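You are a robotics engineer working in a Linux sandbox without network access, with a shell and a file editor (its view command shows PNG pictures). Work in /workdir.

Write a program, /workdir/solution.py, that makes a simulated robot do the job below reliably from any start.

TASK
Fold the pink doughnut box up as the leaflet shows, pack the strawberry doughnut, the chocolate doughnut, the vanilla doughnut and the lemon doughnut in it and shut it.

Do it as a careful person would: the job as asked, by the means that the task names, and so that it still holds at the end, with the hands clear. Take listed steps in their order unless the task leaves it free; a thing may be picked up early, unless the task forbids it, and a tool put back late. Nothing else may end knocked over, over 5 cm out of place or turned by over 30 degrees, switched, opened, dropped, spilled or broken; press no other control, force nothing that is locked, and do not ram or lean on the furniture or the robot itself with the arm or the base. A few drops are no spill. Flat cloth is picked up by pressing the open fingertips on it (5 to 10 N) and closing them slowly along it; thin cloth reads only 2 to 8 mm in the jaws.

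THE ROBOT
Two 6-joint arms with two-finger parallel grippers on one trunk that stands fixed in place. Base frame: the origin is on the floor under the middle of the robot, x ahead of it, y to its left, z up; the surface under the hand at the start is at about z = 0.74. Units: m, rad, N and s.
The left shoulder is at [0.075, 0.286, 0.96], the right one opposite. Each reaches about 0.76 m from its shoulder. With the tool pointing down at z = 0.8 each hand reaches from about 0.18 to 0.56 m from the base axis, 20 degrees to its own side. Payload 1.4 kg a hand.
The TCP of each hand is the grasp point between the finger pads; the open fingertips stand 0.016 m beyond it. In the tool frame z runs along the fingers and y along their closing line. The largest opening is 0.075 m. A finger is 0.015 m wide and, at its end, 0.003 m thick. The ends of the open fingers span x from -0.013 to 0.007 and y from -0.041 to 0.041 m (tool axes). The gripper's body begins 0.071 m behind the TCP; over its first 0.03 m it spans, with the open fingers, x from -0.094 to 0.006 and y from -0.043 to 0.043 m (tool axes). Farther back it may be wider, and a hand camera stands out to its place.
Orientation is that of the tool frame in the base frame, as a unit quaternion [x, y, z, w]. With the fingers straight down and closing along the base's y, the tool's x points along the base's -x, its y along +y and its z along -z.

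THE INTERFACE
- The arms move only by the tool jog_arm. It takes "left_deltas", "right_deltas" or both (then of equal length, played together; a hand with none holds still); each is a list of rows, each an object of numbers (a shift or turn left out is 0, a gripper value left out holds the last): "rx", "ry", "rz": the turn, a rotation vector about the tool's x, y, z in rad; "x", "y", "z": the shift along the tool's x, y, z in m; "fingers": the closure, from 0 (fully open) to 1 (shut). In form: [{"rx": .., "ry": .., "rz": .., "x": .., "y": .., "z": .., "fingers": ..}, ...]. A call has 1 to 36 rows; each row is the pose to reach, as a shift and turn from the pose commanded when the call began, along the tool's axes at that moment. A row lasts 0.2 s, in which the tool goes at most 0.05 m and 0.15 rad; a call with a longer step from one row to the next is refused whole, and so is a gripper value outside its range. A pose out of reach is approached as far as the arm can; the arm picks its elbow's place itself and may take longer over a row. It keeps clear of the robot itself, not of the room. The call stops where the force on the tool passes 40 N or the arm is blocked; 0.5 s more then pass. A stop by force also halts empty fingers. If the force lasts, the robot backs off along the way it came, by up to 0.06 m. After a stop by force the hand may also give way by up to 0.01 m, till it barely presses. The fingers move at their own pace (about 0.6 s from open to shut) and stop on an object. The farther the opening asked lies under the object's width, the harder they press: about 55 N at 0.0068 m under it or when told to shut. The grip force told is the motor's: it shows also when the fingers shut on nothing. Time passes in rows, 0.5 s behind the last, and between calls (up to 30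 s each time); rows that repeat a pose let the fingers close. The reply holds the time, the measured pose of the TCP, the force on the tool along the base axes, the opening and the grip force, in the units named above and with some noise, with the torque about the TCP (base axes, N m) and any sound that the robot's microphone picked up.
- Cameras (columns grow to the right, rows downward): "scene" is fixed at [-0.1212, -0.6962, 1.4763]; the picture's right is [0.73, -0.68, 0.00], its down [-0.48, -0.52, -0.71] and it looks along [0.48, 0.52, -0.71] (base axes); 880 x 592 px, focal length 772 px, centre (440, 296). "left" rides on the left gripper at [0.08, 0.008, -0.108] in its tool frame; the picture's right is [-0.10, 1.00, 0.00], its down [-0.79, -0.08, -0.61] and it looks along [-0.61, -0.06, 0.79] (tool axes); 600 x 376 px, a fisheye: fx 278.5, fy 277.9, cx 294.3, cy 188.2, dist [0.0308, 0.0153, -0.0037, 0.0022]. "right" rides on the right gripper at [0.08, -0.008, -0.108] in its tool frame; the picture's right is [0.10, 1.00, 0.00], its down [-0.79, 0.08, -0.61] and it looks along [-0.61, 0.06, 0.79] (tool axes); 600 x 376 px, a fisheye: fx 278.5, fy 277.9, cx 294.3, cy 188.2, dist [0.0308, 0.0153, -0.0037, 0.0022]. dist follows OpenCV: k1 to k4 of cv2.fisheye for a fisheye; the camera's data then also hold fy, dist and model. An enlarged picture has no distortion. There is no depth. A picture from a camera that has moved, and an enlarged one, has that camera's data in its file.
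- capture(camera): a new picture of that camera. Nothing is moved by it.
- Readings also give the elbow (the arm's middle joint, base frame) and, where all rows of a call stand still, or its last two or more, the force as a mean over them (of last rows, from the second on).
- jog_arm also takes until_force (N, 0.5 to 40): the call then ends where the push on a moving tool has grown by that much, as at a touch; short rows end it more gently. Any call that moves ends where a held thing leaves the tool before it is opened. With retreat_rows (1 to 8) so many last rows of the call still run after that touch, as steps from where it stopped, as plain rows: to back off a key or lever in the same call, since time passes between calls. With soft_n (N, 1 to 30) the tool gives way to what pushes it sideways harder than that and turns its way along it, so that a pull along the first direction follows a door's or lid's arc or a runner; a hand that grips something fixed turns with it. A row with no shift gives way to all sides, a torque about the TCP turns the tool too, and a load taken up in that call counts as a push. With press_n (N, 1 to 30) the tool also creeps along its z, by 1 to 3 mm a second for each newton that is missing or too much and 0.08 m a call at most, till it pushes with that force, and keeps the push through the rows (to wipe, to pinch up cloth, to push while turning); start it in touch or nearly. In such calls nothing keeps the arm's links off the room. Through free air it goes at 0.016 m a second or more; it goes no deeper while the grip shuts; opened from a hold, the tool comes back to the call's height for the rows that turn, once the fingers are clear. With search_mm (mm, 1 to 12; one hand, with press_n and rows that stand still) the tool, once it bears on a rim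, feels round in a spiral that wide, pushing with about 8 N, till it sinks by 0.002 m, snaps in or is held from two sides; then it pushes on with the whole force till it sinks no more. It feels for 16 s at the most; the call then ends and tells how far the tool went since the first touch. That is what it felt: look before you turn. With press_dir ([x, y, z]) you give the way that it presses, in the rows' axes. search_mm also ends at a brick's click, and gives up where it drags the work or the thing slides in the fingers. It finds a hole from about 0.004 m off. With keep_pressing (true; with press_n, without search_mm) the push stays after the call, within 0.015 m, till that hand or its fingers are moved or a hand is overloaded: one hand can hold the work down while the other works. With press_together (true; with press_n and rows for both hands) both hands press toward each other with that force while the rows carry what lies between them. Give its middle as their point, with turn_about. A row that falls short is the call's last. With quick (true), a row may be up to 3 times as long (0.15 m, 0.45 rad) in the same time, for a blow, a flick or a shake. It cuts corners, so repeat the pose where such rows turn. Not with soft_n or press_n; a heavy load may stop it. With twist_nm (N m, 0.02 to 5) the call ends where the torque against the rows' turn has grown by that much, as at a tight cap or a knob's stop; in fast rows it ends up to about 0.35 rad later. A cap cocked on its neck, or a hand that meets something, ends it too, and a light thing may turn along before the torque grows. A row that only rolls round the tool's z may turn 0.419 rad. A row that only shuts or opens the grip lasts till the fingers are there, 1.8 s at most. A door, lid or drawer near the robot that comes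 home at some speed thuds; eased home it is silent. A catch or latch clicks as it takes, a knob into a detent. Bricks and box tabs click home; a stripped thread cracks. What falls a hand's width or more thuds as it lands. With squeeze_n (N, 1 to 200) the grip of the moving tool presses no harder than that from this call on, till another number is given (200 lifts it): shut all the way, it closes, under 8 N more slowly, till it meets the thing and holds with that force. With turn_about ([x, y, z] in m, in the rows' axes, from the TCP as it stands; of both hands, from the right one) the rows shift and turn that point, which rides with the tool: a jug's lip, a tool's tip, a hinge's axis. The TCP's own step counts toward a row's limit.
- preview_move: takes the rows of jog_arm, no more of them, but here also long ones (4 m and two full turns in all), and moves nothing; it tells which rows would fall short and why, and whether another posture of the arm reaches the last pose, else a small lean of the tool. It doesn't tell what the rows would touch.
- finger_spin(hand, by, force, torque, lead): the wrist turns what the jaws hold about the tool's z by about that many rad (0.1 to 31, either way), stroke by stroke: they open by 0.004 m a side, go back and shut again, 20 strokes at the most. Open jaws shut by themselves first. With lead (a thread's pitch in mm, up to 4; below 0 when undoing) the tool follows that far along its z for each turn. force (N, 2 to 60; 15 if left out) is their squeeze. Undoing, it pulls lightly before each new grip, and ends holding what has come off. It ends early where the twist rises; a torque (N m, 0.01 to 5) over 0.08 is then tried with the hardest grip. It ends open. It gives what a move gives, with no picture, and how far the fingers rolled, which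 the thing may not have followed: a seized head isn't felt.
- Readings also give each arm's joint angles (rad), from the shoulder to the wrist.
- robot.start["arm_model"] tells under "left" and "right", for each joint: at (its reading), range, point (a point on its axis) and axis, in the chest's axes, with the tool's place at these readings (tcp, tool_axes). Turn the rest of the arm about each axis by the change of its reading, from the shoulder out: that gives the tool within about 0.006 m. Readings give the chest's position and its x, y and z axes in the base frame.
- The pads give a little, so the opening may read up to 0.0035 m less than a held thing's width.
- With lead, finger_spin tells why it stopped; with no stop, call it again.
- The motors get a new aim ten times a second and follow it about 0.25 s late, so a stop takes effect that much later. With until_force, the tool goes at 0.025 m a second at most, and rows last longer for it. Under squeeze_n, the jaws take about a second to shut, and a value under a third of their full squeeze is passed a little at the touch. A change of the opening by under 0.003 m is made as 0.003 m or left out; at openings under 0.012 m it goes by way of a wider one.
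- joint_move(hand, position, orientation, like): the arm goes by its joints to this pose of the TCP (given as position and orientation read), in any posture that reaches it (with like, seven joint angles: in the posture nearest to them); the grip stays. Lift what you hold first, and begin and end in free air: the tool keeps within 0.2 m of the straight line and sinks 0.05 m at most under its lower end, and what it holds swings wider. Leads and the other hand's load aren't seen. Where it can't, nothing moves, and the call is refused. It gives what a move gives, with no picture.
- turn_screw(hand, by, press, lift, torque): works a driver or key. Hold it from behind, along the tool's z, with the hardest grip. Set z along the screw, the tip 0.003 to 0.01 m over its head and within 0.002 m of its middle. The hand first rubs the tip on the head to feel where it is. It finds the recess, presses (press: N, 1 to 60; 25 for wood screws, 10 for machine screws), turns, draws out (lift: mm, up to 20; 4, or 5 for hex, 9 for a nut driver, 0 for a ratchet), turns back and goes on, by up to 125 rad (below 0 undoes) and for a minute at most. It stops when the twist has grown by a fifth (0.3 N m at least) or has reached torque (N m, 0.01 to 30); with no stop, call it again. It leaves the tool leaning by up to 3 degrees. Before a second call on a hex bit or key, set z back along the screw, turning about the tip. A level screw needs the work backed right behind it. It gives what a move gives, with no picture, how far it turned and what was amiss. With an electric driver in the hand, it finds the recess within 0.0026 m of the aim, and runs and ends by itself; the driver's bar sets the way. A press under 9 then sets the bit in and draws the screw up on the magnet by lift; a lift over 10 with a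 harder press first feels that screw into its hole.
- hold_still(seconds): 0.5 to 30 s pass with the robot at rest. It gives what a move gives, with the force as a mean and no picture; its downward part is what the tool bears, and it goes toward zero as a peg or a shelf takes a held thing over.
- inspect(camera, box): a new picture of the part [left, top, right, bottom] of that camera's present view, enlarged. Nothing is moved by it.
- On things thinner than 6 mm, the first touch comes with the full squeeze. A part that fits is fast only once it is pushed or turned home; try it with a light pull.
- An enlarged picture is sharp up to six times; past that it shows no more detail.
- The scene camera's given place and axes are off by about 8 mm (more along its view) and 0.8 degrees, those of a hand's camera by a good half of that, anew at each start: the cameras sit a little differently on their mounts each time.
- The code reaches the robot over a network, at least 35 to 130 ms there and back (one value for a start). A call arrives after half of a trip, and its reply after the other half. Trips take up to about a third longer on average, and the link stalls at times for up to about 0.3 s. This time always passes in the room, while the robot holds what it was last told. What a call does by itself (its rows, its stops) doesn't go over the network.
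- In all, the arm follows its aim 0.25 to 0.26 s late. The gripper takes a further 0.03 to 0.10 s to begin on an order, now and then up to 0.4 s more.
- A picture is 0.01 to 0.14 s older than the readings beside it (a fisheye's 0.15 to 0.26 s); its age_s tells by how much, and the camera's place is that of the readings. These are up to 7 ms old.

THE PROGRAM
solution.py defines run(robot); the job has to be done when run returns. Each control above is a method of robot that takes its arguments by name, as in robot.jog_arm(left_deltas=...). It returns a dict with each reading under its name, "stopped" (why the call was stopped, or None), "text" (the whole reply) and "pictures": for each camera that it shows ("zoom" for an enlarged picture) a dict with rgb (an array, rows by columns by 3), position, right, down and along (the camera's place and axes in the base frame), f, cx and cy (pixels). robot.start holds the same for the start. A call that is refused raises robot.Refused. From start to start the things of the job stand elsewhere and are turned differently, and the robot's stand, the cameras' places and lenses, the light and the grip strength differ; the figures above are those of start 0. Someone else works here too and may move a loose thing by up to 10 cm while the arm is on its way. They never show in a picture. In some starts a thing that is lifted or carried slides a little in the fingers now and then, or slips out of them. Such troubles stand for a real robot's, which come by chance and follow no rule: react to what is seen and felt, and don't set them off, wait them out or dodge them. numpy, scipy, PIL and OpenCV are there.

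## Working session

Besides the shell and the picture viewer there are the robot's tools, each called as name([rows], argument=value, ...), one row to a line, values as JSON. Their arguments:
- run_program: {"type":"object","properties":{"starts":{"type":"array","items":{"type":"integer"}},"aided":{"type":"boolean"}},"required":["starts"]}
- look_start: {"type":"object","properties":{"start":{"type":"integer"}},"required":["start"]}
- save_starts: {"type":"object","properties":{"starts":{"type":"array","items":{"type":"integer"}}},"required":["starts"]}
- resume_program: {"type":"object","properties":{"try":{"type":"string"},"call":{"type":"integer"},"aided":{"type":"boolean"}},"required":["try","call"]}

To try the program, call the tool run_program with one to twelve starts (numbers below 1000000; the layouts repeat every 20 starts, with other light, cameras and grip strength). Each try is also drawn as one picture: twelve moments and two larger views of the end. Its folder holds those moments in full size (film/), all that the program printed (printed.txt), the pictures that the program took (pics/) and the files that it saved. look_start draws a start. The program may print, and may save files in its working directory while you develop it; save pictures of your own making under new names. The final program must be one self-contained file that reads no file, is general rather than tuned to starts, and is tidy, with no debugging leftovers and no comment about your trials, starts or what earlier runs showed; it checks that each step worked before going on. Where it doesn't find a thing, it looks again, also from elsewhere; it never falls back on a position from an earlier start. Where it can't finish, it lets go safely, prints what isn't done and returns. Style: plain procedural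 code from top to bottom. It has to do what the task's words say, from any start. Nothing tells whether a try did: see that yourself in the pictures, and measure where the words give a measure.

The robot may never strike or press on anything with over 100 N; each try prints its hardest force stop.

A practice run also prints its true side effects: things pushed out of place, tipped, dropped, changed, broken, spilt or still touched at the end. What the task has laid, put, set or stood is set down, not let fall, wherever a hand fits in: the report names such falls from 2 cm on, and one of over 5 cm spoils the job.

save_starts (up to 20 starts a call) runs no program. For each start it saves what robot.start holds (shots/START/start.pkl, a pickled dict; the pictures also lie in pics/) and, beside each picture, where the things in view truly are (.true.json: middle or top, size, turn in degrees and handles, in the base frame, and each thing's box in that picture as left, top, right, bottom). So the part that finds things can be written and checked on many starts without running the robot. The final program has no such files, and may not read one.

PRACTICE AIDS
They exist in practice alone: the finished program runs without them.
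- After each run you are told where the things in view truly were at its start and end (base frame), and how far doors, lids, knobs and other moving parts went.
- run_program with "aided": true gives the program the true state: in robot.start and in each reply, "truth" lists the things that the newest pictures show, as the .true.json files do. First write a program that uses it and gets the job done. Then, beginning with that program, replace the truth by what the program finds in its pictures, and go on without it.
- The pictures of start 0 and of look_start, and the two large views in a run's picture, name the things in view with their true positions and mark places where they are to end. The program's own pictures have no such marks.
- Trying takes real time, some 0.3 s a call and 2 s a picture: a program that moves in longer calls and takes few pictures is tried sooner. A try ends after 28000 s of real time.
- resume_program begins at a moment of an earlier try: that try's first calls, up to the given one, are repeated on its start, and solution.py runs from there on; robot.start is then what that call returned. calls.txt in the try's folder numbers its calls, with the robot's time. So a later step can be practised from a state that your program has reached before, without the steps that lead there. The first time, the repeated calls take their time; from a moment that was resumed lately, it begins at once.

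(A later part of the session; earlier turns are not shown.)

```bash
cd /workdir && cat runs/056_start17/printed.txt | head -80; cat runs/056_start17/calls.txt | tail -30; ls runs/056_start17/pics
```

```text
plan (np.float64(0.0018128122553189119), 'left', 26, np.float64(189.66739122803403), np.float64(146.22861105659237))
83 left w 74.5 0.1 tip [ 6.   1.7 67.3] lemo [55.9 12.2 15. ] 2
plan (np.float64(0.003813300681159552), 'left', 10, np.float64(163.33652091711207), np.float64(143.67923138429464))
95 gripped w 43.9 5.2 tip [-3.3  1.4  7.2] lemo [ 2.8 -4.4 15. ] 2
98 over box near 0.96  [ 466.5 -100.7] -17.6 ([0.467, -0.107], -18.0)
101 down w 43.9 6.1 tip [ 2.  -3.3  7.7] lemo [ 6.5 -9.5 15. ] 2
105 left w 61.0 0.1 tip [ 2.7 -1.2 68. ] lemo [ 6.6 -7.9 14. ] 2
plan (0.0124, 'left', 20, np.float64(173.71178505825932), np.float64(136.33423172197416))
115 gripped w 45.1 2.7 tip [-1.1 -0.3  8.5] stra [ 3.2 -7.  15. ] 3
119 over box near 0.94  [ 466.4 -101.9] -17.6 ([0.467, -0.107], -18.0)
122 down w 45.1 2.6 tip [ 3.5 -4.6  8.8] stra [ 4.  -9.3 14. ] 3
126 left w 61.0 0.1 tip [ 5.5 -3.7 68.5] stra [ 4.7 -8.9 14. ] 2
ALERTS []
62 86.5 s capture
63 88.0 s jog_arm
64 88.9 s jog_arm
65 90.5 s jog_arm
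66 94.6 s jog_arm
67 94.6 s capture
68 94.7 s inspect
69 97.7 s jog_arm
70 97.8 s capture
71 98.7 s jog_arm
72 101.1 s jog_arm
73 101.2 s capture
74 102.8 s jog_arm
75 104.7 s jog_arm
76 104.8 s capture
77 108.3 s jog_arm
78 108.4 s capture
79 109.9 s jog_arm
80 111.5 s jog_arm
81 115.0 s jog_arm
82 115.1 s capture
83 115.2 s inspect
84 119.0 s jog_arm
85 119.0 s capture
86 120.0 s jog_arm
87 122.4 s jog_arm
88 122.5 s capture
89 124.0 s jog_arm
90 126.2 s jog_arm
91 126.3 s capture
069_scene.json
069_scene.png
071_left.json
071_left.png
075_scene.json
075_scene.png
077_left.json
077_left.png
084_scene.json
084_scene.png
085_zoom.json
085_zoom.png
087_left.json
087_left.png
091_scene.json
091_scene.png
094_scene.json
094_scene.png
096_left.json
096_left.png
101_scene.json
101_scene.png
102_zoom.json
102_zoom.png
104_left.json
104_left.png
108_scene.json
108_scene.png
111_scene.json
111_scene.png
```

```bash
cd /workdir && cat src/a_kin.py src/b_box.py src/c_model.py
```

```text
import re
from itertools import product

import cv2
import numpy as np
from scipy.optimize import lsq_linear
from scipy.spatial.transform import Rotation

HANDS = ("left", "right")
TABLE = 0.74
UP = np.array([0.0, 0.0, 1.0])


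# ---------------------------------------------------------------- frames

def unit(v):
    v = np.asarray(v, float)
    return v / np.linalg.norm(v)


def turn(axis, angle):
    return cv2.Rodrigues(unit(axis) * angle)[0]


def frame(R=np.eye(3), p=(0, 0, 0)):
    T = np.eye(4)
    T[:3, :3], T[:3, 3] = R, p
    return T


def shifted(T, shift):
    return frame(p=shift) @ T


def inverse(T):
    return frame(T[:3, :3].T, -T[:3, :3].T @ T[:3, 3])


def apply(T, points):
    return np.asarray(points, float) @ T[:3, :3].T + T[:3, 3]


def twist(v):
    """The frame of a small motion: shift v[:3] and rotation vector v[3:]."""
    return frame(cv2.Rodrigues(np.array(v[3:], float))[0], v[:3])


def untwist(T):
    return np.r_[T[:3, 3], Rotation.from_matrix(T[:3, :3]).as_rotvec()]


def swing(point, axis, angle):
    """The motion that turns about a line."""
    R = turn(axis, angle)
    return frame(R, np.asarray(point) - R @ point)


def on_table(x, y, yaw):
    return frame(turn(UP, yaw), (x, y, TABLE))


# ---------------------------------------------------------------- the arms' kinematics

ARM_BASE = {"left": np.array([0.06, 0.3, 0.96]), "right": np.array([0.06, -0.3, 0.96])}
SHOULDER, UPPER_ARM, WRIST = 0.02, 0.264, 0.074
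FOREARM, FOREARM_BEND = np.hypot(0.245, 0.06), np.arctan2(0.06, 0.245)
WRIST_TO_TCP = np.array([0.044, 0.0, 0.1663])
JOINT_LOW = np.array([-2.5, -1.52, 0.5, -1.52, -1.52, -2.04])
JOINT_HIGH = np.array([2.5, 2.04, 3.04, 1.52, 1.52, 2.04])
TIP = 0.016
STAND_CORNER = np.array([0.15, 0.893])


def joints_read(reply, hand):
    """The six joint angles, counted alike for both arms."""
    q = reply[hand + "_joint angles"]
    s = 1.0 if hand == "left" else -1.0
    return np.array([-s * q[0], q[1], q[3], q[4], s * (q[5] - np.pi / 2), s * q[6]])


def arm_chain(hand, q):
    """The tool's frame, and a point on each joint's axis with that axis."""
    out = np.array([np.cos(q[0]), np.sin(q[0]), 0.0])
    side = np.array([-out[1], out[0], 0.0])
    lean = (q[1], q[1] + q[2] - FOREARM_BEND, q[1] + q[2] + q[3])
    points = [ARM_BASE[hand], ARM_BASE[hand] + SHOULDER * out]
    for length, angle in zip((UPPER_ARM, FOREARM, WRIST), lean):
        points.append(points[-1] + length * (np.sin(angle) * out + np.cos(angle) * UP))
    link = np.sin(lean[2]) * out + np.cos(lean[2]) * UP
    across = np.cross(link, side)
    z = np.cos(q[4]) * link + np.sin(q[4]) * side
    y = np.cos(q[4]) * side - np.sin(q[4]) * link
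    x = -np.cos(q[5]) * across - np.sin(q[5]) * y
    R = np.column_stack([x, np.cross(z, x), z])
    axes = np.array([UP, side, side, side, across, -z])
    return frame(R, points[-1] + R @ WRIST_TO_TCP), np.array(points + points[-1:]), axes


def forward(hand, q):
    return arm_chain(hand, q)[0]


def backward(hand, T):
    """The joint angles of a tool frame, and the room left to the nearest limit (below 0: out of reach)."""
    R = T[:3, :3]
    w = T[:3, 3] - R @ WRIST_TO_TCP - ARM_BASE[hand]
    q1 = np.arctan2(w[1], w[0])
    out = np.array([np.cos(q1), np.sin(q1), 0.0])
    side = np.array([-out[1], out[0], 0.0])
    q5 = np.arcsin(np.clip(R[:, 2] @ side, -1, 1))
    lean = np.arctan2(R[:, 2] @ out, R[2, 2]) % (2 * np.pi)
    link = np.sin(lean) * out + np.cos(lean) * UP
    y = np.cos(q5) * side - np.sin(q5) * link
    across = -np.cos(lean) * out + np.sin(lean) * UP
    q6 = np.arctan2(-R[:, 0] @ y, -R[:, 0] @ across)
    r, h = (w - WRIST * link) @ out - SHOULDER, w[2] - WRIST * link[2]
    cosine = (r * r + h * h - UPPER_ARM ** 2 - FOREARM ** 2) / (2 * UPPER_ARM * FOREARM)
    bend = np.arccos(np.clip(cosine, -1, 1))
    q2 = np.arctan2(r, h) - np.arctan2(FOREARM * np.sin(bend), UPPER_ARM + FOREARM * np.cos(bend))
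    q3 = bend + FOREARM_BEND
    q = np.array([q1, q2, q3, lean - q2 - q3, q5, q6])
    return q, room_at(q) - 3.0 * max(0.0, cosine - 1)


def room_at(q):
    """How far these joint angles are from the nearest limit."""
    return min(np.min(q - JOINT_LOW), np.min(JOINT_HIGH - q))


def tip_of(T):
    return apply(T, (0, 0, TIP))


def distance_to_link(points, a, b):
    share = np.clip((points - a) @ (b - a) / np.sum((b - a) ** 2), 0, 1)
    return np.linalg.norm(points - a - np.outer(share, b - a), axis=1)


def at_ease(hand, T):
    """Whether the arm reaches a frame with room to spare, the hand clear of its upper arm, its foot and the stand."""
    q, room = backward(hand, T)
    if room < 0.07:
        return False
    joints = arm_chain(hand, q)[1]
    points = apply(T, [(0.08, 0, -0.108), *product((-0.094, 0.006), (-0.043, 0.043), (-0.071, -0.1))])
    camera = np.arange(len(points)) == 0
    return bool(np.all(distance_to_link(points, joints[1], joints[2]) > 0.092)
                and np.all(distance_to_link(points, joints[0] - 0.1 * UP, joints[0]) > 0.092 + 0.023 * camera)
                and np.all(np.linalg.norm(np.maximum(points[:, ::2] - STAND_CORNER, 0), axis=1) > 0.03 + 0.01 * camera))


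def joints_for(hand, T, margin=0.05):
    """Joint angles that put the fingertips where this frame has them, turned as near to it as the limits allow."""
    q, room = backward(hand, T)
    if room >= margin:
        return q
    low, high = JOINT_LOW + margin, JOINT_HIGH - margin
    q = np.clip(q, low, high)
    for _ in range(8):
        F, points, axes = arm_chain(hand, q)
        J = np.c_[np.cross(axes, tip_of(F) - points), 0.02 * axes].T
        miss = np.r_[tip_of(T) - tip_of(F), 0.02 * untwist(T @ inverse(F))[3:]]
        q = q + lsq_linear(J, miss, (np.maximum(low - q, -0.3), np.minimum(high - q, 0.3)), method="bvls").x
    return q


# ---------------------------------------------------------------- the blank
# Box frame: origin on the table under the floor's middle, y to the front wall, x to the far side.

CARD = 0.003


def make_panels():
    """Each panel: its parent, a point on its crease, the way out from the crease, its flat outline."""
    def mirrored(half):
        return half + [(-x, y) for x, y in half[::-1]]

    table = {
        "floor": (None, (0, 0), (0, 1), mirrored([(91.5, -96.5), (91.5, 96.5)])),
        "front": ("floor", (0, 96.5), (0, 1), mirrored([(90.5, 96.5), (92.3, 101), (92.3, 144.6)])),
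        "top": ("front", (0, 144.6), (0, 1), mirrored([(88.3, 144.6), (88.3, 151.3)])),
        "inner": ("top", (0, 151.3), (0, 1), mirrored([(88.4, 151.3), (85.4, 196.2)])),
        "back": ("floor", (0, -96.5), (0, -1), mirrored([(90.8, -144.5), (90.8, -96.5)])),
        "lid": ("back", (0, -144.5), (0, -1), mirrored([(87.3, -326.6), (87.3, -144.5)])),
        "flap": ("lid", (0, -326.6), (0, -1), mirrored([(70.5, -365.8), (81.8, -326.6)])),
    }
    for name, s in (("near", -1), ("far", 1)):
        for part, parent, point, way, outline in (
                ("side", "floor", (91.5, 0), (1, 0), [(91.5, -93.1), (138.9, -93.1), (138.9, 93.1), (91.5, 93.1)]),
                ("front ear", name + " side", (116, 93.1), (0, 1),
                 [(94.4, 93.1), (137, 93.1), (137, 132.5), (127.1, 152.1), (94.4, 152.1)]),
                ("back ear", name + " side", (116, -93.1), (0, -1),
                 [(94.4, -147.7), (127.2, -147.7), (137, -128), (137, -93.1), (94.4, -93.1)]),
                ("wing", "lid", (87.3, -235), (1, 0),
                 [(87.3, -319.3), (126.6, -303.7), (126.6, -193.5), (118.6, -178), (111.1, -166.2), (102.9, -157.4),
                  (94.4, -151.5), (87.3, -150.2)])):
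            table[name + " " + part] = (parent, (s * point[0], point[1]), (s * way[0], way[1]),
                                        [(s * x, y) for x, y in outline][::s])
    return {name: {"parent": parent, "point": np.r_[np.array(point) / 1000, CARD / 2], "way": np.r_[way, 0.0],
                   "axis": np.cross(np.r_[way, 0.0], UP), "outline": np.array(outline, float) / 1000}
            for name, (parent, point, way, outline) in table.items()}


PANELS = make_panels()
TABS = [np.array([(s * 67.6, 196.2), (s * 65.9, 199.1), (s * 34.5, 199.1), (s * 32.8, 196.2)][::s]) / 1000
        for s in (-1, 1)]
PIECES = [(name, panel["outline"]) for name, panel in PANELS.items()] + [("inner", tab) for tab in TABS]
SLOTS = [np.array([(s * 31.9, 87.8), (s * 68.5, 87.8), (s * 68.5, 92), (s * 31.9, 92)][::s]) / 1000 for s in (-1, 1)]


def panel_frames(angles):
    """For each panel the motion from its flat place to its folded one, in the box frame."""
    frames = {"floor": np.eye(4)}
    for name, panel in PANELS.items():
        if panel["parent"]:
            frames[name] = frames[panel["parent"]] @ swing(panel["point"], panel["axis"], angles.get(name, 0.0))
    return frames


# ---------------------------------------------------------------- what is known of the arms, cameras and box
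# One estimate with its covariance holds each arm's errors, the cameras' mounts, the box's place and its creases.

CREASES = [name for name in PANELS if name != "floor"]
ARM_AT = {"left": 0, "right": 30}
SCENE_AT, BOX_AT, CREASE_AT = 60, 66, 69
# For each joint: zero error, camera mount, sag under load, play under load, play against the motor.
ARM_GUESS = np.r_[np.zeros(12), 0, 1.5, 0.3, 6, 5, 5, 0, 0, 0, 2, 1.5, 3, -3, -1.2, 0, -0.5, -1, -1] / 1000
ARM_DOUBT = np.r_[10, 30, 30, 40, 40, 40, 3, 3, 5, 8, 8, 8, 0.1, 1, 1.5, 4, 6, 6,
                  0.1, 0.1, 0.1, 1.5, 1.5, 3, 1.5, 0.7, 0.7, 0.7, 1, 1] / 1000
STIFFNESS = np.array([80.0, 80.0, 80.0, 40.0, 10.0, 10.0])


def camera_frame(picture):
    U, _, V = np.linalg.svd(np.column_stack([picture["right"], picture["down"], picture["along"]]))
    return frame(U @ V, picture["position"])


def tool_read(reply, hand):
    return frame(Rotation.from_quat(reply[hand + "_orientation"]).as_matrix(), reply[hand + "_position"])


def new_state(robot):
    start = robot.start
    guess = np.r_[ARM_GUESS, ARM_GUESS, np.zeros(6), 0.36, -0.18, 0.0, np.zeros(len(CREASES))]
    doubt = np.r_[ARM_DOUBT, ARM_DOUBT, 0.007, 0.007, 0.012, [0.012] * 3, 0.1, 0.1, 0.5, [0.002] * len(CREASES)]
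    S = {"robot": robot, "x": guess, "P": np.diag(doubt ** 2),
         "q": {}, "aim": {}, "width": {}, "mount": {}, "drag": {}, "way": {}, "push": {}, "astray": set(),
         "clicks": 0, "carrying": False, "wood": {}}
    note_readings(S, start)
    S["aimed width"] = dict(S["width"])
    for hand in HANDS:
        S["aim"][hand] = S["q"][hand].copy()
        S["mount"][hand] = inverse(tool_read(start, hand)) @ camera_frame(start["pictures"][hand])
        S["drag"][hand] = np.array([np.zeros(6), np.ones(6)])
        S["way"][hand], S["push"][hand] = np.zeros(6), np.zeros(3)
    return S


def note_readings(S, reply):
    S["reply"] = reply
    for hand in HANDS:
        q = joints_read(reply, hand)
        T, points, axes = arm_chain(hand, q)
        J = np.c_[np.cross(axes, T[:3, 3] - points) / 0.0002, axes / 0.0015].T
        miss = np.r_[(reply[hand + "_position"] - T[:3, 3]) / 0.0002,
                     untwist(tool_read(reply, hand) @ inverse(T))[3:] / 0.0015]
        S["q"][hand] = q + np.linalg.solve(J.T @ J + np.eye(6) / 0.0015 ** 2, J.T @ miss)
        S["width"][hand] = reply[hand + "_grip_width"]


def push_torques(hand, q, push):
    """The torques about the joints of a push: a force at the fingertips' middle, and maybe a torque."""
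    T, points, axes = arm_chain(hand, q)
    torque = push[3:] if len(push) > 3 else 0.0
    return np.sum(axes * (np.cross(tip_of(T) - points, push[:3]) + torque), axis=1)


def weight_torques(hand, q):
    T, points, axes = arm_chain(hand, q)
    centres = np.array([(points[1] + points[2]) / 2, (points[2] + points[3]) / 2, 0.3 * points[3] + 0.7 * points[4],
                        apply(T, (-0.044, 0, -0.16)), apply(T, (-0.04, 0, -0.085))])
    weights = 9.81 * np.array([1.2, 1.0, 0.45, 0.4, 0.55])
    arms = np.einsum("jk,jlk->jl", axes, np.cross(centres[None] - points[:, None], -UP))
    return np.sum(arms * weights * (np.arange(2, 7)[None] > np.arange(6)[:, None]), axis=1)


def joint_errors(errors, load, lead):
    """How far the links lie from the motors' readings, under this load and with the aim leading by so much."""
    return (errors[:6] + errors[12:18] * load + errors[18:24] * np.tanh(load / 0.05)
            + errors[24:30] * np.tanh(lead / 0.005))


def arm_errors(S, hand):
    return S["x"][ARM_AT[hand]:ARM_AT[hand] + 30]


def load_and_lead(S, hand):
    """The torques on the joints, and how far the aims lead beyond what the hand's push takes."""
    q = S["q"][hand]
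    torques = push_torques(hand, q, S["push"][hand])
    return weight_torques(hand, q) - torques, S["aim"][hand] - q - torques / STIFFNESS


def true_joints(S, hand):
    return S["q"][hand] + joint_errors(arm_errors(S, hand), *load_and_lead(S, hand))


def true_tool(S, hand):
    return forward(hand, true_joints(S, hand))


def box_frame(S):
    return on_table(*S["x"][BOX_AT:BOX_AT + 3])


def crease_angles(S):
    return dict(zip(CREASES, S["x"][CREASE_AT:]))


def expect(S, index, value, doubt):
    """Replace what is known of one number by a guess."""
    S["x"][index] = value
    S["P"][index, :] = S["P"][:, index] = 0.0
    S["P"][index, index] = doubt ** 2


def expect_crease(S, name, degrees, doubt):
    expect(S, CREASE_AT + CREASES.index(name), np.radians(degrees), np.radians(doubt))


def box_may_have_moved(S, shift):
    for k, doubt in enumerate((shift, shift, 6 * shift)):
        S["P"][BOX_AT + k, BOX_AT + k] += doubt ** 2


def crease_frame(S, name, degrees=0.0):
    """The frame of a panel when folded so far: origin on its crease, x out along it, z off its inner face."""
    panel = PANELS[name]
    flat = frame(np.column_stack([panel["way"], -panel["axis"], UP]), panel["point"])
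    return box_frame(S) @ panel_frames(crease_angles(S))[panel["parent"]] @ flat @ folded(degrees)


def folded(degrees):
    return frame(turn((0, -1, 0), np.radians(degrees)))


def degrees_of(S, name):
    return np.degrees(crease_angles(S)[name])
```

```bash
cd /workdir && cat src/d_see.py src/d_sweets.py
```

```text
# ---------------------------------------------------------------- seeing the box

def project(picture, points):
    """Pixels of points that are given in the camera's frame."""
    x, y, z = points[..., 0], points[..., 1], points[..., 2]
    if picture.get("model") == "fisheye":
        r = np.hypot(x, y) + 1e-12
        t = np.arctan2(r, z)
        scale = t * np.polyval(np.r_[picture["dist"][::-1], 1.0], np.minimum(t, 1.5) ** 2) / r
    else:
        scale = 1 / np.maximum(z, 1e-3)
    return np.stack([picture["cx"] - 0.5 + picture["f"] * scale * x,
                     picture["cy"] - 0.5 + picture.get("fy", picture["f"]) * scale * y], axis=-1)


def rays(picture, pixels):
    """The directions of these pixels in the camera's frame."""
    focal = picture["f"], picture.get("fy", picture["f"])
    flat = (pixels + 0.5 - (picture["cx"], picture["cy"])) / focal
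    r = np.linalg.norm(flat, axis=-1, keepdims=True) + 1e-12
    t = np.arctan(r)
    if picture.get("model") == "fisheye":
        for _ in range(5):
            t = r / np.polyval(np.r_[picture["dist"][::-1], 1.0], t ** 2)
    return np.concatenate([np.sin(t) * flat / r, np.cos(t)], axis=-1)


def sample(image, pixels):
    """The image's values at these pixels, and zero outside."""
    pixels = np.clip(pixels, -100, 3000).astype(np.float32)
    flat = pixels.reshape(len(pixels), -1, 2)
    return cv2.remap(image, flat[..., 0], flat[..., 1], cv2.INTER_LINEAR).reshape(pixels.shape[:-1])


def sides_of(outline):
    """The outward normals of a convex outline's sides, and how far out they lie."""
    edges = np.roll(outline, -1, axis=0) - outline
    normals = np.c_[edges[:, 1], -edges[:, 0]] / np.linalg.norm(edges, axis=1)[:, None]
    return normals, np.sum(outline * normals, axis=1)


def inside_outline(outline, points):
    normals, offsets = sides_of(outline)
    return np.all(points[..., :2] @ normals.T < offsets, axis=-1)


def is_cut(point, normal):
    """Whether the blank ends at this point of a piece's outline."""
    return not any(inside_outline(outline, point + 0.0002 * normal) for _, outline in PIECES)


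def make_rim():
    """Points along the borders of both faces of each piece: panel, flat place, direction."""
    rim = []
    for name, outline in PIECES + [("floor", slot[::-1]) for slot in SLOTS]:
        for a, b in zip(outline, np.roll(outline, -1, axis=0)):
            count = int(np.linalg.norm(b - a) / 0.004)
            rim += [np.r_[list(PANELS).index(name), a + (b - a) * (k + 0.5) / count, z, unit(b - a), 0]
                    for k in range(count) for z in (0, CARD)]
    rim = np.array(rim)
    return rim[:, 0].astype(int), rim[:, 1:4], rim[:, 4:7]


def make_slab(outline):
    """The planes that bound a piece of card: normals, offsets, and which of them are cut edges."""
    normals, offsets = sides_of(outline)
    middles = (outline + np.roll(outline, -1, axis=0)) / 2
    return (np.r_[np.c_[normals, 0 * offsets], [UP, -UP]], np.r_[offsets, CARD, 0],
            np.array([is_cut(p, normal) for p, normal in zip(middles, normals)] + [False] * 2))


RIM_PANEL, RIM_POINT, RIM_WAY = make_rim()
SLABS = [(name, *make_slab(outline)) for name, outline in PIECES]
CARRIES = np.eye(len(PANELS), dtype=bool)
for _child, _panel in enumerate(PANELS.values()):
    if _panel["parent"]:
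        CARRIES[:, _child] |= CARRIES[:, list(PANELS).index(_panel["parent"])]


def cast_rays(frames, eye, points):
    """From the eye through the points: the share of the way to the first card met, and whether it shows pink."""
    share, pink = np.full(len(points), np.inf), np.zeros(len(points), bool)
    for name, normals, offsets, cut in SLABS:
        start, way = apply(inverse(frames[name]), eye), (points - eye) @ frames[name][:3, :3]
        slope = way @ normals.T + 1e-12
        t = (offsets - normals @ start) / slope
        enter = np.where(slope < 0, t, 0.0)
        near = enter.max(axis=1)
        meets = (near > 0) & (near < np.minimum(share, np.where(slope > 0, t, np.inf).min(axis=1)))
        shows = ~cut[enter.argmax(axis=1)]
        if name == "floor":
            for slot in SLOTS:
                shows &= ~inside_outline(slot, start + near[:, None] * way)
        share[meets], pink[meets] = near[meets], shows[meets]
    return share, pink


def visible_rim(angles, eye, focal):
    """The rim points at which, seen from the eye, pink ends: their indices, and the way across to the other side."""
    frames = panel_frames(angles)
    F = np.array(list(frames.values()))[RIM_PANEL]
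    point = np.einsum("nij,nj->ni", F[:, :3, :3], RIM_POINT) + F[:, :3, 3]
    distance = np.linalg.norm(eye - point, axis=1)
    across = np.cross(np.einsum("nij,nj->ni", F[:, :3, :3], RIM_WAY), (eye - point) / distance[:, None])
    size = np.linalg.norm(across, axis=1)
    chosen = np.flatnonzero((cast_rays(frames, eye, point)[0] > 1 - 0.0005 / distance) & (size > 0.25))
    point, across = point[chosen], across[chosen] / size[chosen, None]
    strip = np.maximum(0.002, 2.4 * distance[chosen, None] / focal)
    a, b, c, d = (cast_rays(frames, eye, point + offset * across)[1] for offset in (-strip, -0.0005, 0.0005, strip))
    edge = (a == b) & (b != c) & (c == d)
    return chosen[edge], (across * np.where(a, 1, -1)[:, None])[edge]


def pinkness(picture):
    """How pink each pixel is, where the dark robot doesn't hide the view, and how bright each pixel is."""
    rgb = picture["rgb"].astype(np.float32)
    pink = cv2.GaussianBlur((rgb[..., 0] + rgb[..., 2]) / 2 - rgb[..., 1], (0, 0), 0.6)
    bright = cv2.GaussianBlur(rgb.max(axis=2), (0, 0), 1.0)
    card = np.median(bright[pink >= np.percentile(pink, 97)])
    dark = cv2.morphologyEx(np.uint8(bright < 0.42 * card), cv2.MORPH_OPEN, np.ones((7, 7)))
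    seen = cv2.erode(1 - dark, np.ones((9, 9)), borderValue=0)
    return pink / np.percentile(pink, 97), seen.astype(np.float32), bright / card


def camera_model(S, camera, picture):
    """A function that gives the camera's true frame for an estimate."""
    if camera == "scene":
        return lambda x: camera_frame(picture) @ twist(x[SCENE_AT:SCENE_AT + 6])
    q = S["q"][camera]
    load, lead = load_and_lead(S, camera)

    def true_frame(x):
        errors = x[ARM_AT[camera]:ARM_AT[camera] + 30]
        return forward(camera, q + joint_errors(errors, load, lead)) @ S["mount"][camera] @ twist(errors[6:12])
    return true_frame


def fit_box(S, camera, picture, reach=12):
    """Update the estimate by the card's edges in a picture; counts each panel's rim points: found, and in view."""
    pink, seen, _ = pinkness(picture)
    true_frame = camera_model(S, camera, picture)
    size = len(S["x"])
    shake = np.r_[[0.0005] * 3, [0.002] * 3] * (0.1 if camera == "scene" else 1.0)
    prior = np.linalg.inv(np.block([[S["P"], np.zeros((size, 6))], [np.zeros((6, size)), np.diag(shake ** 2)]]))
    guess = np.r_[S["x"], np.zeros(6)]
    x = guess.copy()
    own = range(SCENE_AT, SCENE_AT + 6) if camera == "scene" else range(ARM_AT[camera], ARM_AT[camera] + 30)
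    placing = np.r_[own, BOX_AT:BOX_AT + 3, size:size + 6]

    def view(x):
        return inverse(true_frame(x) @ twist(x[size:])) @ on_table(*x[BOX_AT:BOX_AT + 3])

    for radius in [r for r in (40, 28, 18, 12, 8, 5, 3, 3) if r <= reach]:
        V = view(x)
        angles = dict(zip(CREASES, x[CREASE_AT:size]))
        rim, across = visible_rim(angles, inverse(V)[:3, 3], picture["f"])
        panel, frames = RIM_PANEL[rim], V @ np.array(list(panel_frames(angles).values()))
        R = frames[panel, :3, :3]
        points = np.einsum("nij,nj->ni", R, RIM_POINT[rim]) + frames[panel, :3, 3]
        pixels = project(picture, points)
        slope = np.stack([project(picture, points + 1e-5 * e) - pixels for e in np.eye(3)], axis=-1) / 1e-5
        along = np.einsum("nij,njk,nk->ni", slope, R, RIM_WAY[rim])
        out = np.c_[along[:, 1], -along[:, 0]] / np.linalg.norm(along, axis=1)[:, None]
        out *= np.sign(np.einsum("ni,nij,nj->n", out, slope, across @ V[:3, :3].T))[:, None]
        steps = np.arange(-radius - 2, radius + 2.1, 0.5)
        line = pixels[:, None] + steps[None, :, None] * out[:, None]
        values, clear = sample(pink, line), sample(seen, line)
        fall = (values[:, :-4] - values[:, 4:]) * (clear[:, 2:-2] > 0.9)
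        fall = (fall[:, :-2] + fall[:, 1:-1] + fall[:, 2:]) / 3
        steps = steps[3:-3]
        best = np.clip(np.argmax(fall * np.exp(-0.5 * (steps / radius) ** 2), axis=1), 1, len(steps) - 2)
        a, b, c = (fall[np.arange(len(best)), best + k] for k in (-1, 0, 1))
        miss = steps[best] + np.clip(0.25 * (a - c) / np.minimum(a - 2 * b + c, -1e-6), -0.5, 0.5)
        shown = (clear[:, clear.shape[1] // 2] > 0.9) & (np.hypot(points[:, 0], points[:, 1]) < 2.2 * points[:, 2])
        inside = values[np.arange(len(best)), np.maximum(best - 1, 0)]
        found = shown & (inside > 0.2) & (b > 0.09 + 0.12 * inside)
        pull = np.einsum("ni,nij->nj", out, slope)
        J = np.zeros((len(points), size + 6))
        shifts = np.array([untwist(view(x + 1e-6 * np.eye(size + 6)[k]) @ inverse(V)) / 1e-6 for k in placing])
        J[:, placing] = np.c_[pull, np.cross(points, pull)] @ shifts.T
        for k, name in enumerate(CREASES):
            F = frames[k + 1]
            moves = np.cross(F[:3, :3] @ PANELS[name]["axis"], points - apply(F, PANELS[name]["point"]))
            J[:, CREASE_AT + k] = np.sum(pull * moves, axis=1) * CARRIES[k + 1, panel]
        step = np.zeros(size + 6)
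        for scale in (radius, radius / 2, radius / 4, radius / 6, radius / 6):
            weight = found / (1 + ((miss - J @ step) / max(scale, 0.7)) ** 2) ** 2
            noise = max(0.7, scale) ** 2
            H = prior + J.T @ (J * weight[:, None]) / noise
            step = np.linalg.solve(H, J.T @ (weight * miss) / noise - prior @ (x - guess))
        x += step
    S["x"], S["P"] = x[:size], np.linalg.inv(H)[:size, :size]
    found &= np.abs(miss - J @ step) < 1.4
    S["dbg"] = (pixels, found, shown, panel)  #dev
    return np.array([np.bincount(panel[chosen], minlength=len(PANELS)) for chosen in (found, shown)])


def share_found(counts, name="floor", least=30):
    """The share of the rim points in view that were found, on a panel and all that it carries."""
    found, shown = counts @ CARRIES[list(PANELS).index(name)]
    return found / max(shown, least)


def agreement(S, camera, picture):
    """How much of what the estimate expects to be pink is so, less how much of it isn't."""
    pink, seen, bright = (image[::3, ::3].ravel() for image in pinkness(picture))
    rows, columns = picture["rgb"].shape[:2]
    pixels = np.stack(np.meshgrid(np.arange(0, columns, 3), np.arange(0, rows, 3)), axis=-1).reshape(-1, 2)
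    V = inverse(box_frame(S)) @ camera_model(S, camera, picture)(S["x"])
    expected = cast_rays(panel_frames(crease_angles(S)), V[:3, 3], apply(V, rays(picture, pixels)))[1]
    return np.sum(expected * seen * np.clip(pink / np.maximum(bright, 0.3) - 0.55, -0.25, 0.25))


def search_box(S, camera, picture, span, turns):
    """The place and turn, around the expected ones, at which the card's outline fits a picture best."""
    pink, seen, _ = pinkness(picture)
    pink = cv2.GaussianBlur(np.clip(pink, 0, 1), (0, 0), 1.5)
    back = inverse(camera_model(S, camera, picture)(S["x"]))
    rim, across = visible_rim(crease_angles(S), inverse(back @ box_frame(S))[:3, 3], picture["f"])
    F = np.array(list(panel_frames(crease_angles(S)).values()))[RIM_PANEL[rim]]
    points = np.einsum("nij,nj->ni", F[:, :3, :3], RIM_POINT[rim]) + F[:, :3, 3]
    pairs = np.array([points - 0.008 * across, points + 0.008 * across])[:, ::len(rim) // 120 + 1]
    steps = np.arange(-span, span + 0.001, 0.008)
    shifts = np.stack(np.meshgrid(steps, steps, [0.0]), axis=-1).reshape(-1, 3)
    x, y, yaw = S["x"][BOX_AT:BOX_AT + 3]
    best = (-np.inf,)
    for angle in yaw + np.arange(-turns, turns + 0.01, 0.05):
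        pixels = project(picture, apply(back, apply(on_table(x, y, angle), pairs) + shifts[:, None, None]))
        values, clear = sample(pink, pixels), sample(seen, pixels).min(axis=1)
        scores = np.sum(clear * (values[:, 0] - values[:, 1] - 0.25), axis=1)
        best = max(best, (scores.max(), *(shifts[scores.argmax(), :2] + (x, y)), angle))
    return best[1:]


def take(S, camera):
    return S["robot"].capture(camera=camera)["pictures"][camera]


def best_fit(S, camera, picture, guesses):
    """Fit the picture from each guess, an estimate with its covariance, and keep the fit that agrees best."""
    fits = []
    for x, P in guesses:
        S["x"], S["P"] = x.copy(), P.copy()
        counts = fit_box(S, camera, picture, 28)
        fits.append((agreement(S, camera, picture), counts, S["x"], S["P"]))
    counts, S["x"], S["P"] = max(fits, key=lambda fit: fit[0])[1:]
    return counts


def other_angles(S, x, P, name):
    """Guesses that differ in the angle of one crease."""
    for degrees in range(0, 150, 10 if name in ("back", "lid") else 20):
        S["x"], S["P"] = x.copy(), P.copy()
        expect_crease(S, name, degrees, 12)
        yield S["x"], S["P"]


def look(S, camera, *panels, picture=None, reach=12):
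    """Update the estimate by a picture, searching where it doesn't fit; tells if the box and these panels showed."""
    picture = picture or take(S, camera)
    x, P = S["x"].copy(), S["P"].copy()
    for attempt in ("near", "wide", "search"):
        if attempt == "wide":
            box_may_have_moved(S, 0.008)
        if attempt == "search":
            for k, (value, doubt) in enumerate(zip(search_box(S, camera, picture, 0.12, 0.5), (0.01, 0.01, 0.05))):
                expect(S, BOX_AT + k, value, doubt)
        guess = S["x"].copy(), S["P"].copy()
        counts = fit_box(S, camera, picture, reach if attempt == "near" else 28)
        for name in panels:
            if share_found(counts, name, 8) < 0.7:
                counts = best_fit(S, camera, picture, [guess] + list(other_angles(S, *guess, name)))
                guess[0][CREASE_AT:] = S["x"][CREASE_AT:]
                attempt += ' ' + name  #dev
        S["share"] = '%s %.2f' % (attempt, share_found(counts)) + ''.join(' %d/%d' % tuple(counts @ CARRIES[list(PANELS).index(n)]) for n in panels)  #dev
        if share_found(counts) > 0.55:
            return all(share_found(counts, name, 8) > 0.5 for name in panels)
        S["x"], S["P"] = x.copy(), P.copy()
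    return False


def fit_fingertips(S, hand):
    """Update the camera's mount by where the open or shut fingertips show."""
    picture = S["robot"].inspect(camera=hand, box=[200, 90, 400, 230])["pictures"]["zoom"]
    bright = picture["rgb"].max(axis=2)
    dark = cv2.morphologyEx(np.uint8(bright < 0.55 * np.median(bright[:280])), cv2.MORPH_OPEN, np.ones((5, 5)))
    labels = cv2.connectedComponents(dark)[1]
    half = S["width"][hand] / 2 + 0.002
    at = ARM_AT[hand] + 6
    for y in ((-half, half) if half > 0.005 else (0.0,)):
        def pixel(mount):
            return project(picture, apply(inverse(S["mount"][hand] @ twist(mount)), (0.005, y, TIP)))
        mount = S["x"][at:at + 6]
        guess = pixel(mount)
        rows, columns = np.nonzero(np.isin(labels, np.setdiff1d(labels[-1], [0])))
        near = (np.abs(columns - guess[0]) < 60) & (np.abs(rows - guess[1]) < 70)
        if near.sum() < 200:
            return False
        top = rows[near].min()
        miss = np.array([columns[near & (rows < top + 6)].mean(), top]) - guess
        J = np.zeros((2, len(S["x"])))
        J[:, at:at + 6] = np.column_stack([(pixel(mount + 1e-6 * e) - guess) / 1e-6 for e in np.eye(6)])
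        spread = J @ S["P"] @ J.T + 1.5 ** 2 * np.eye(2)
        if miss @ np.linalg.solve(spread, miss) > 25:
            return False
        gain = S["P"] @ J.T @ np.linalg.inv(spread)
        S["x"], S["P"] = S["x"] + gain @ miss, S["P"] - gain @ spread @ gain.T
    return True


# ---------------------------------------------------------------- seeing the tray and the doughnuts

GRID_STEP = 0.002
GRID = np.stack(np.meshgrid(np.arange(0.06, 0.72, GRID_STEP), np.arange(-0.56, 0.56, GRID_STEP), indexing="ij"), axis=-1)
TRAY_HALF, DOUGHNUT_RADIUS, DOUGHNUT_MIDDLE = 0.09, 0.026, 0.0145


def top_view(S, camera, picture, height):
    """The picture laid on a level grid this high over the table: its colours, and where they can be trusted."""
    V = camera_model(S, camera, picture)(S["x"])
    points = np.dstack([GRID, np.full(GRID.shape[:2], TABLE + height)])
    pixels = project(picture, apply(inverse(V), points))
    rgb = cv2.GaussianBlur(picture["rgb"].astype(np.float32), (0, 0), 0.7)
    dark = np.uint8(rgb.max(axis=2) < 0.5 * np.percentile(rgb.max(axis=2), 70)) & (np.ptp(rgb, axis=2) < 25)
    labels = cv2.connectedComponents(dark)[1]
    robot = (labels > 0) & (np.bincount(labels.ravel())[labels] > 1500)
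    clear = cv2.erode(np.float32(~robot), np.ones((5, 5)), borderValue=0)
    steep = np.linalg.norm(points[..., :2] - V[:2, 3], axis=2) < 1.6 * (V[2, 3] - TABLE)
    return np.dstack([sample(rgb[..., k], pixels) for k in range(3)]), (sample(clear, pixels) > 0.99) & steep


def warmth(rgb):
    """How far a colour lies from grey toward orange."""
    return (rgb[..., 0] - rgb[..., 2]) / (rgb[..., 0] + 20)


def offsets(reach):
    """The grid's x and y within this reach of a middle cell."""
    steps = GRID_STEP * np.arange(-int(reach / GRID_STEP), int(reach / GRID_STEP) + 1)
    return np.meshgrid(steps, steps, indexing="ij")


def mean_over(image, clear, shape):
    """For each cell the image's mean over the clear part of a shape laid there, and the share that is clear."""
    total, share = (cv2.filter2D(np.float32(layer), -1, np.float32(shape / shape.sum()), borderType=cv2.BORDER_CONSTANT)
                    for layer in (image * clear, clear))
    return total / np.maximum(share, 0.01), share


def see_tray(S, camera, picture):
    """The corners of the grey tray, or None."""
    rgb, clear = top_view(S, camera, picture, 0.006)
    x, y = offsets(1.7 * TRAY_HALF)
    best = (0.2, None)
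    for yaw in np.radians(np.arange(-45, 45, 5)):
        out = np.maximum(np.abs(x * np.cos(yaw) + y * np.sin(yaw)), np.abs(y * np.cos(yaw) - x * np.sin(yaw))) - TRAY_HALF
        (rim, a), (table, b) = (mean_over(warmth(rgb), clear, np.abs(out - band) < 0.006) for band in (-0.007, 0.007))
        score = (table - rim) * (np.minimum(a, b) > 0.55)
        if score.max() > best[0]:
            corners = TRAY_HALF * np.array([(1, 1, 0), (1, -1, 0), (-1, -1, 0), (-1, 1, 0)])
            best = score.max(), apply(on_table(*GRID.reshape(-1, 2)[score.argmax()], yaw), corners)[:, :2]
    return best[1]


def see_doughnuts(S, camera, picture):
    """The middles of the orange rings that have a dark hole, the plainest first."""
    rgb, clear = top_view(S, camera, picture, DOUGHNUT_MIDDLE)
    orange, bright = warmth(rgb), cv2.GaussianBlur(rgb[..., 0], (0, 0), 0.8)
    wood = S["wood"].setdefault(camera, np.median(orange[clear & (orange > 0.33)]))
    radius = np.hypot(*offsets(0.04))
    ring, around = (radius > 0.012) & (radius < 0.026), (radius > 0.028) & (radius < 0.038)
    (dough, a), (ground, b) = (mean_over(np.clip(orange - wood, -0.12, 0.14), clear, shape) for shape in (ring, around))
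    darkest = cv2.erode(np.where(clear, bright, 255), np.uint8(np.hypot(*offsets(0.008)) < 0.009))
    hole = 1 - darkest / (mean_over(bright, clear, ring)[0] + 1)
    score = (dough - ground) * (dough > 0.01) * (hole > 0.2) * (a > 0.65) * (b > 0.5)
    middles = []
    S["dbg2"] = (rgb, clear, dough, score.copy(), hole)  #dev
    while score.max() > 0.04:
        cell = np.unravel_index(score.argmax(), score.shape)
        distance = np.linalg.norm(GRID - GRID[cell], axis=2)
        weight = np.maximum(score - 0.85 * score[cell], 0) * (distance < 0.015)
        middles.append(np.tensordot(weight, GRID, 2) / weight.sum())
        score[distance < 0.04] = 0
    return middles
```

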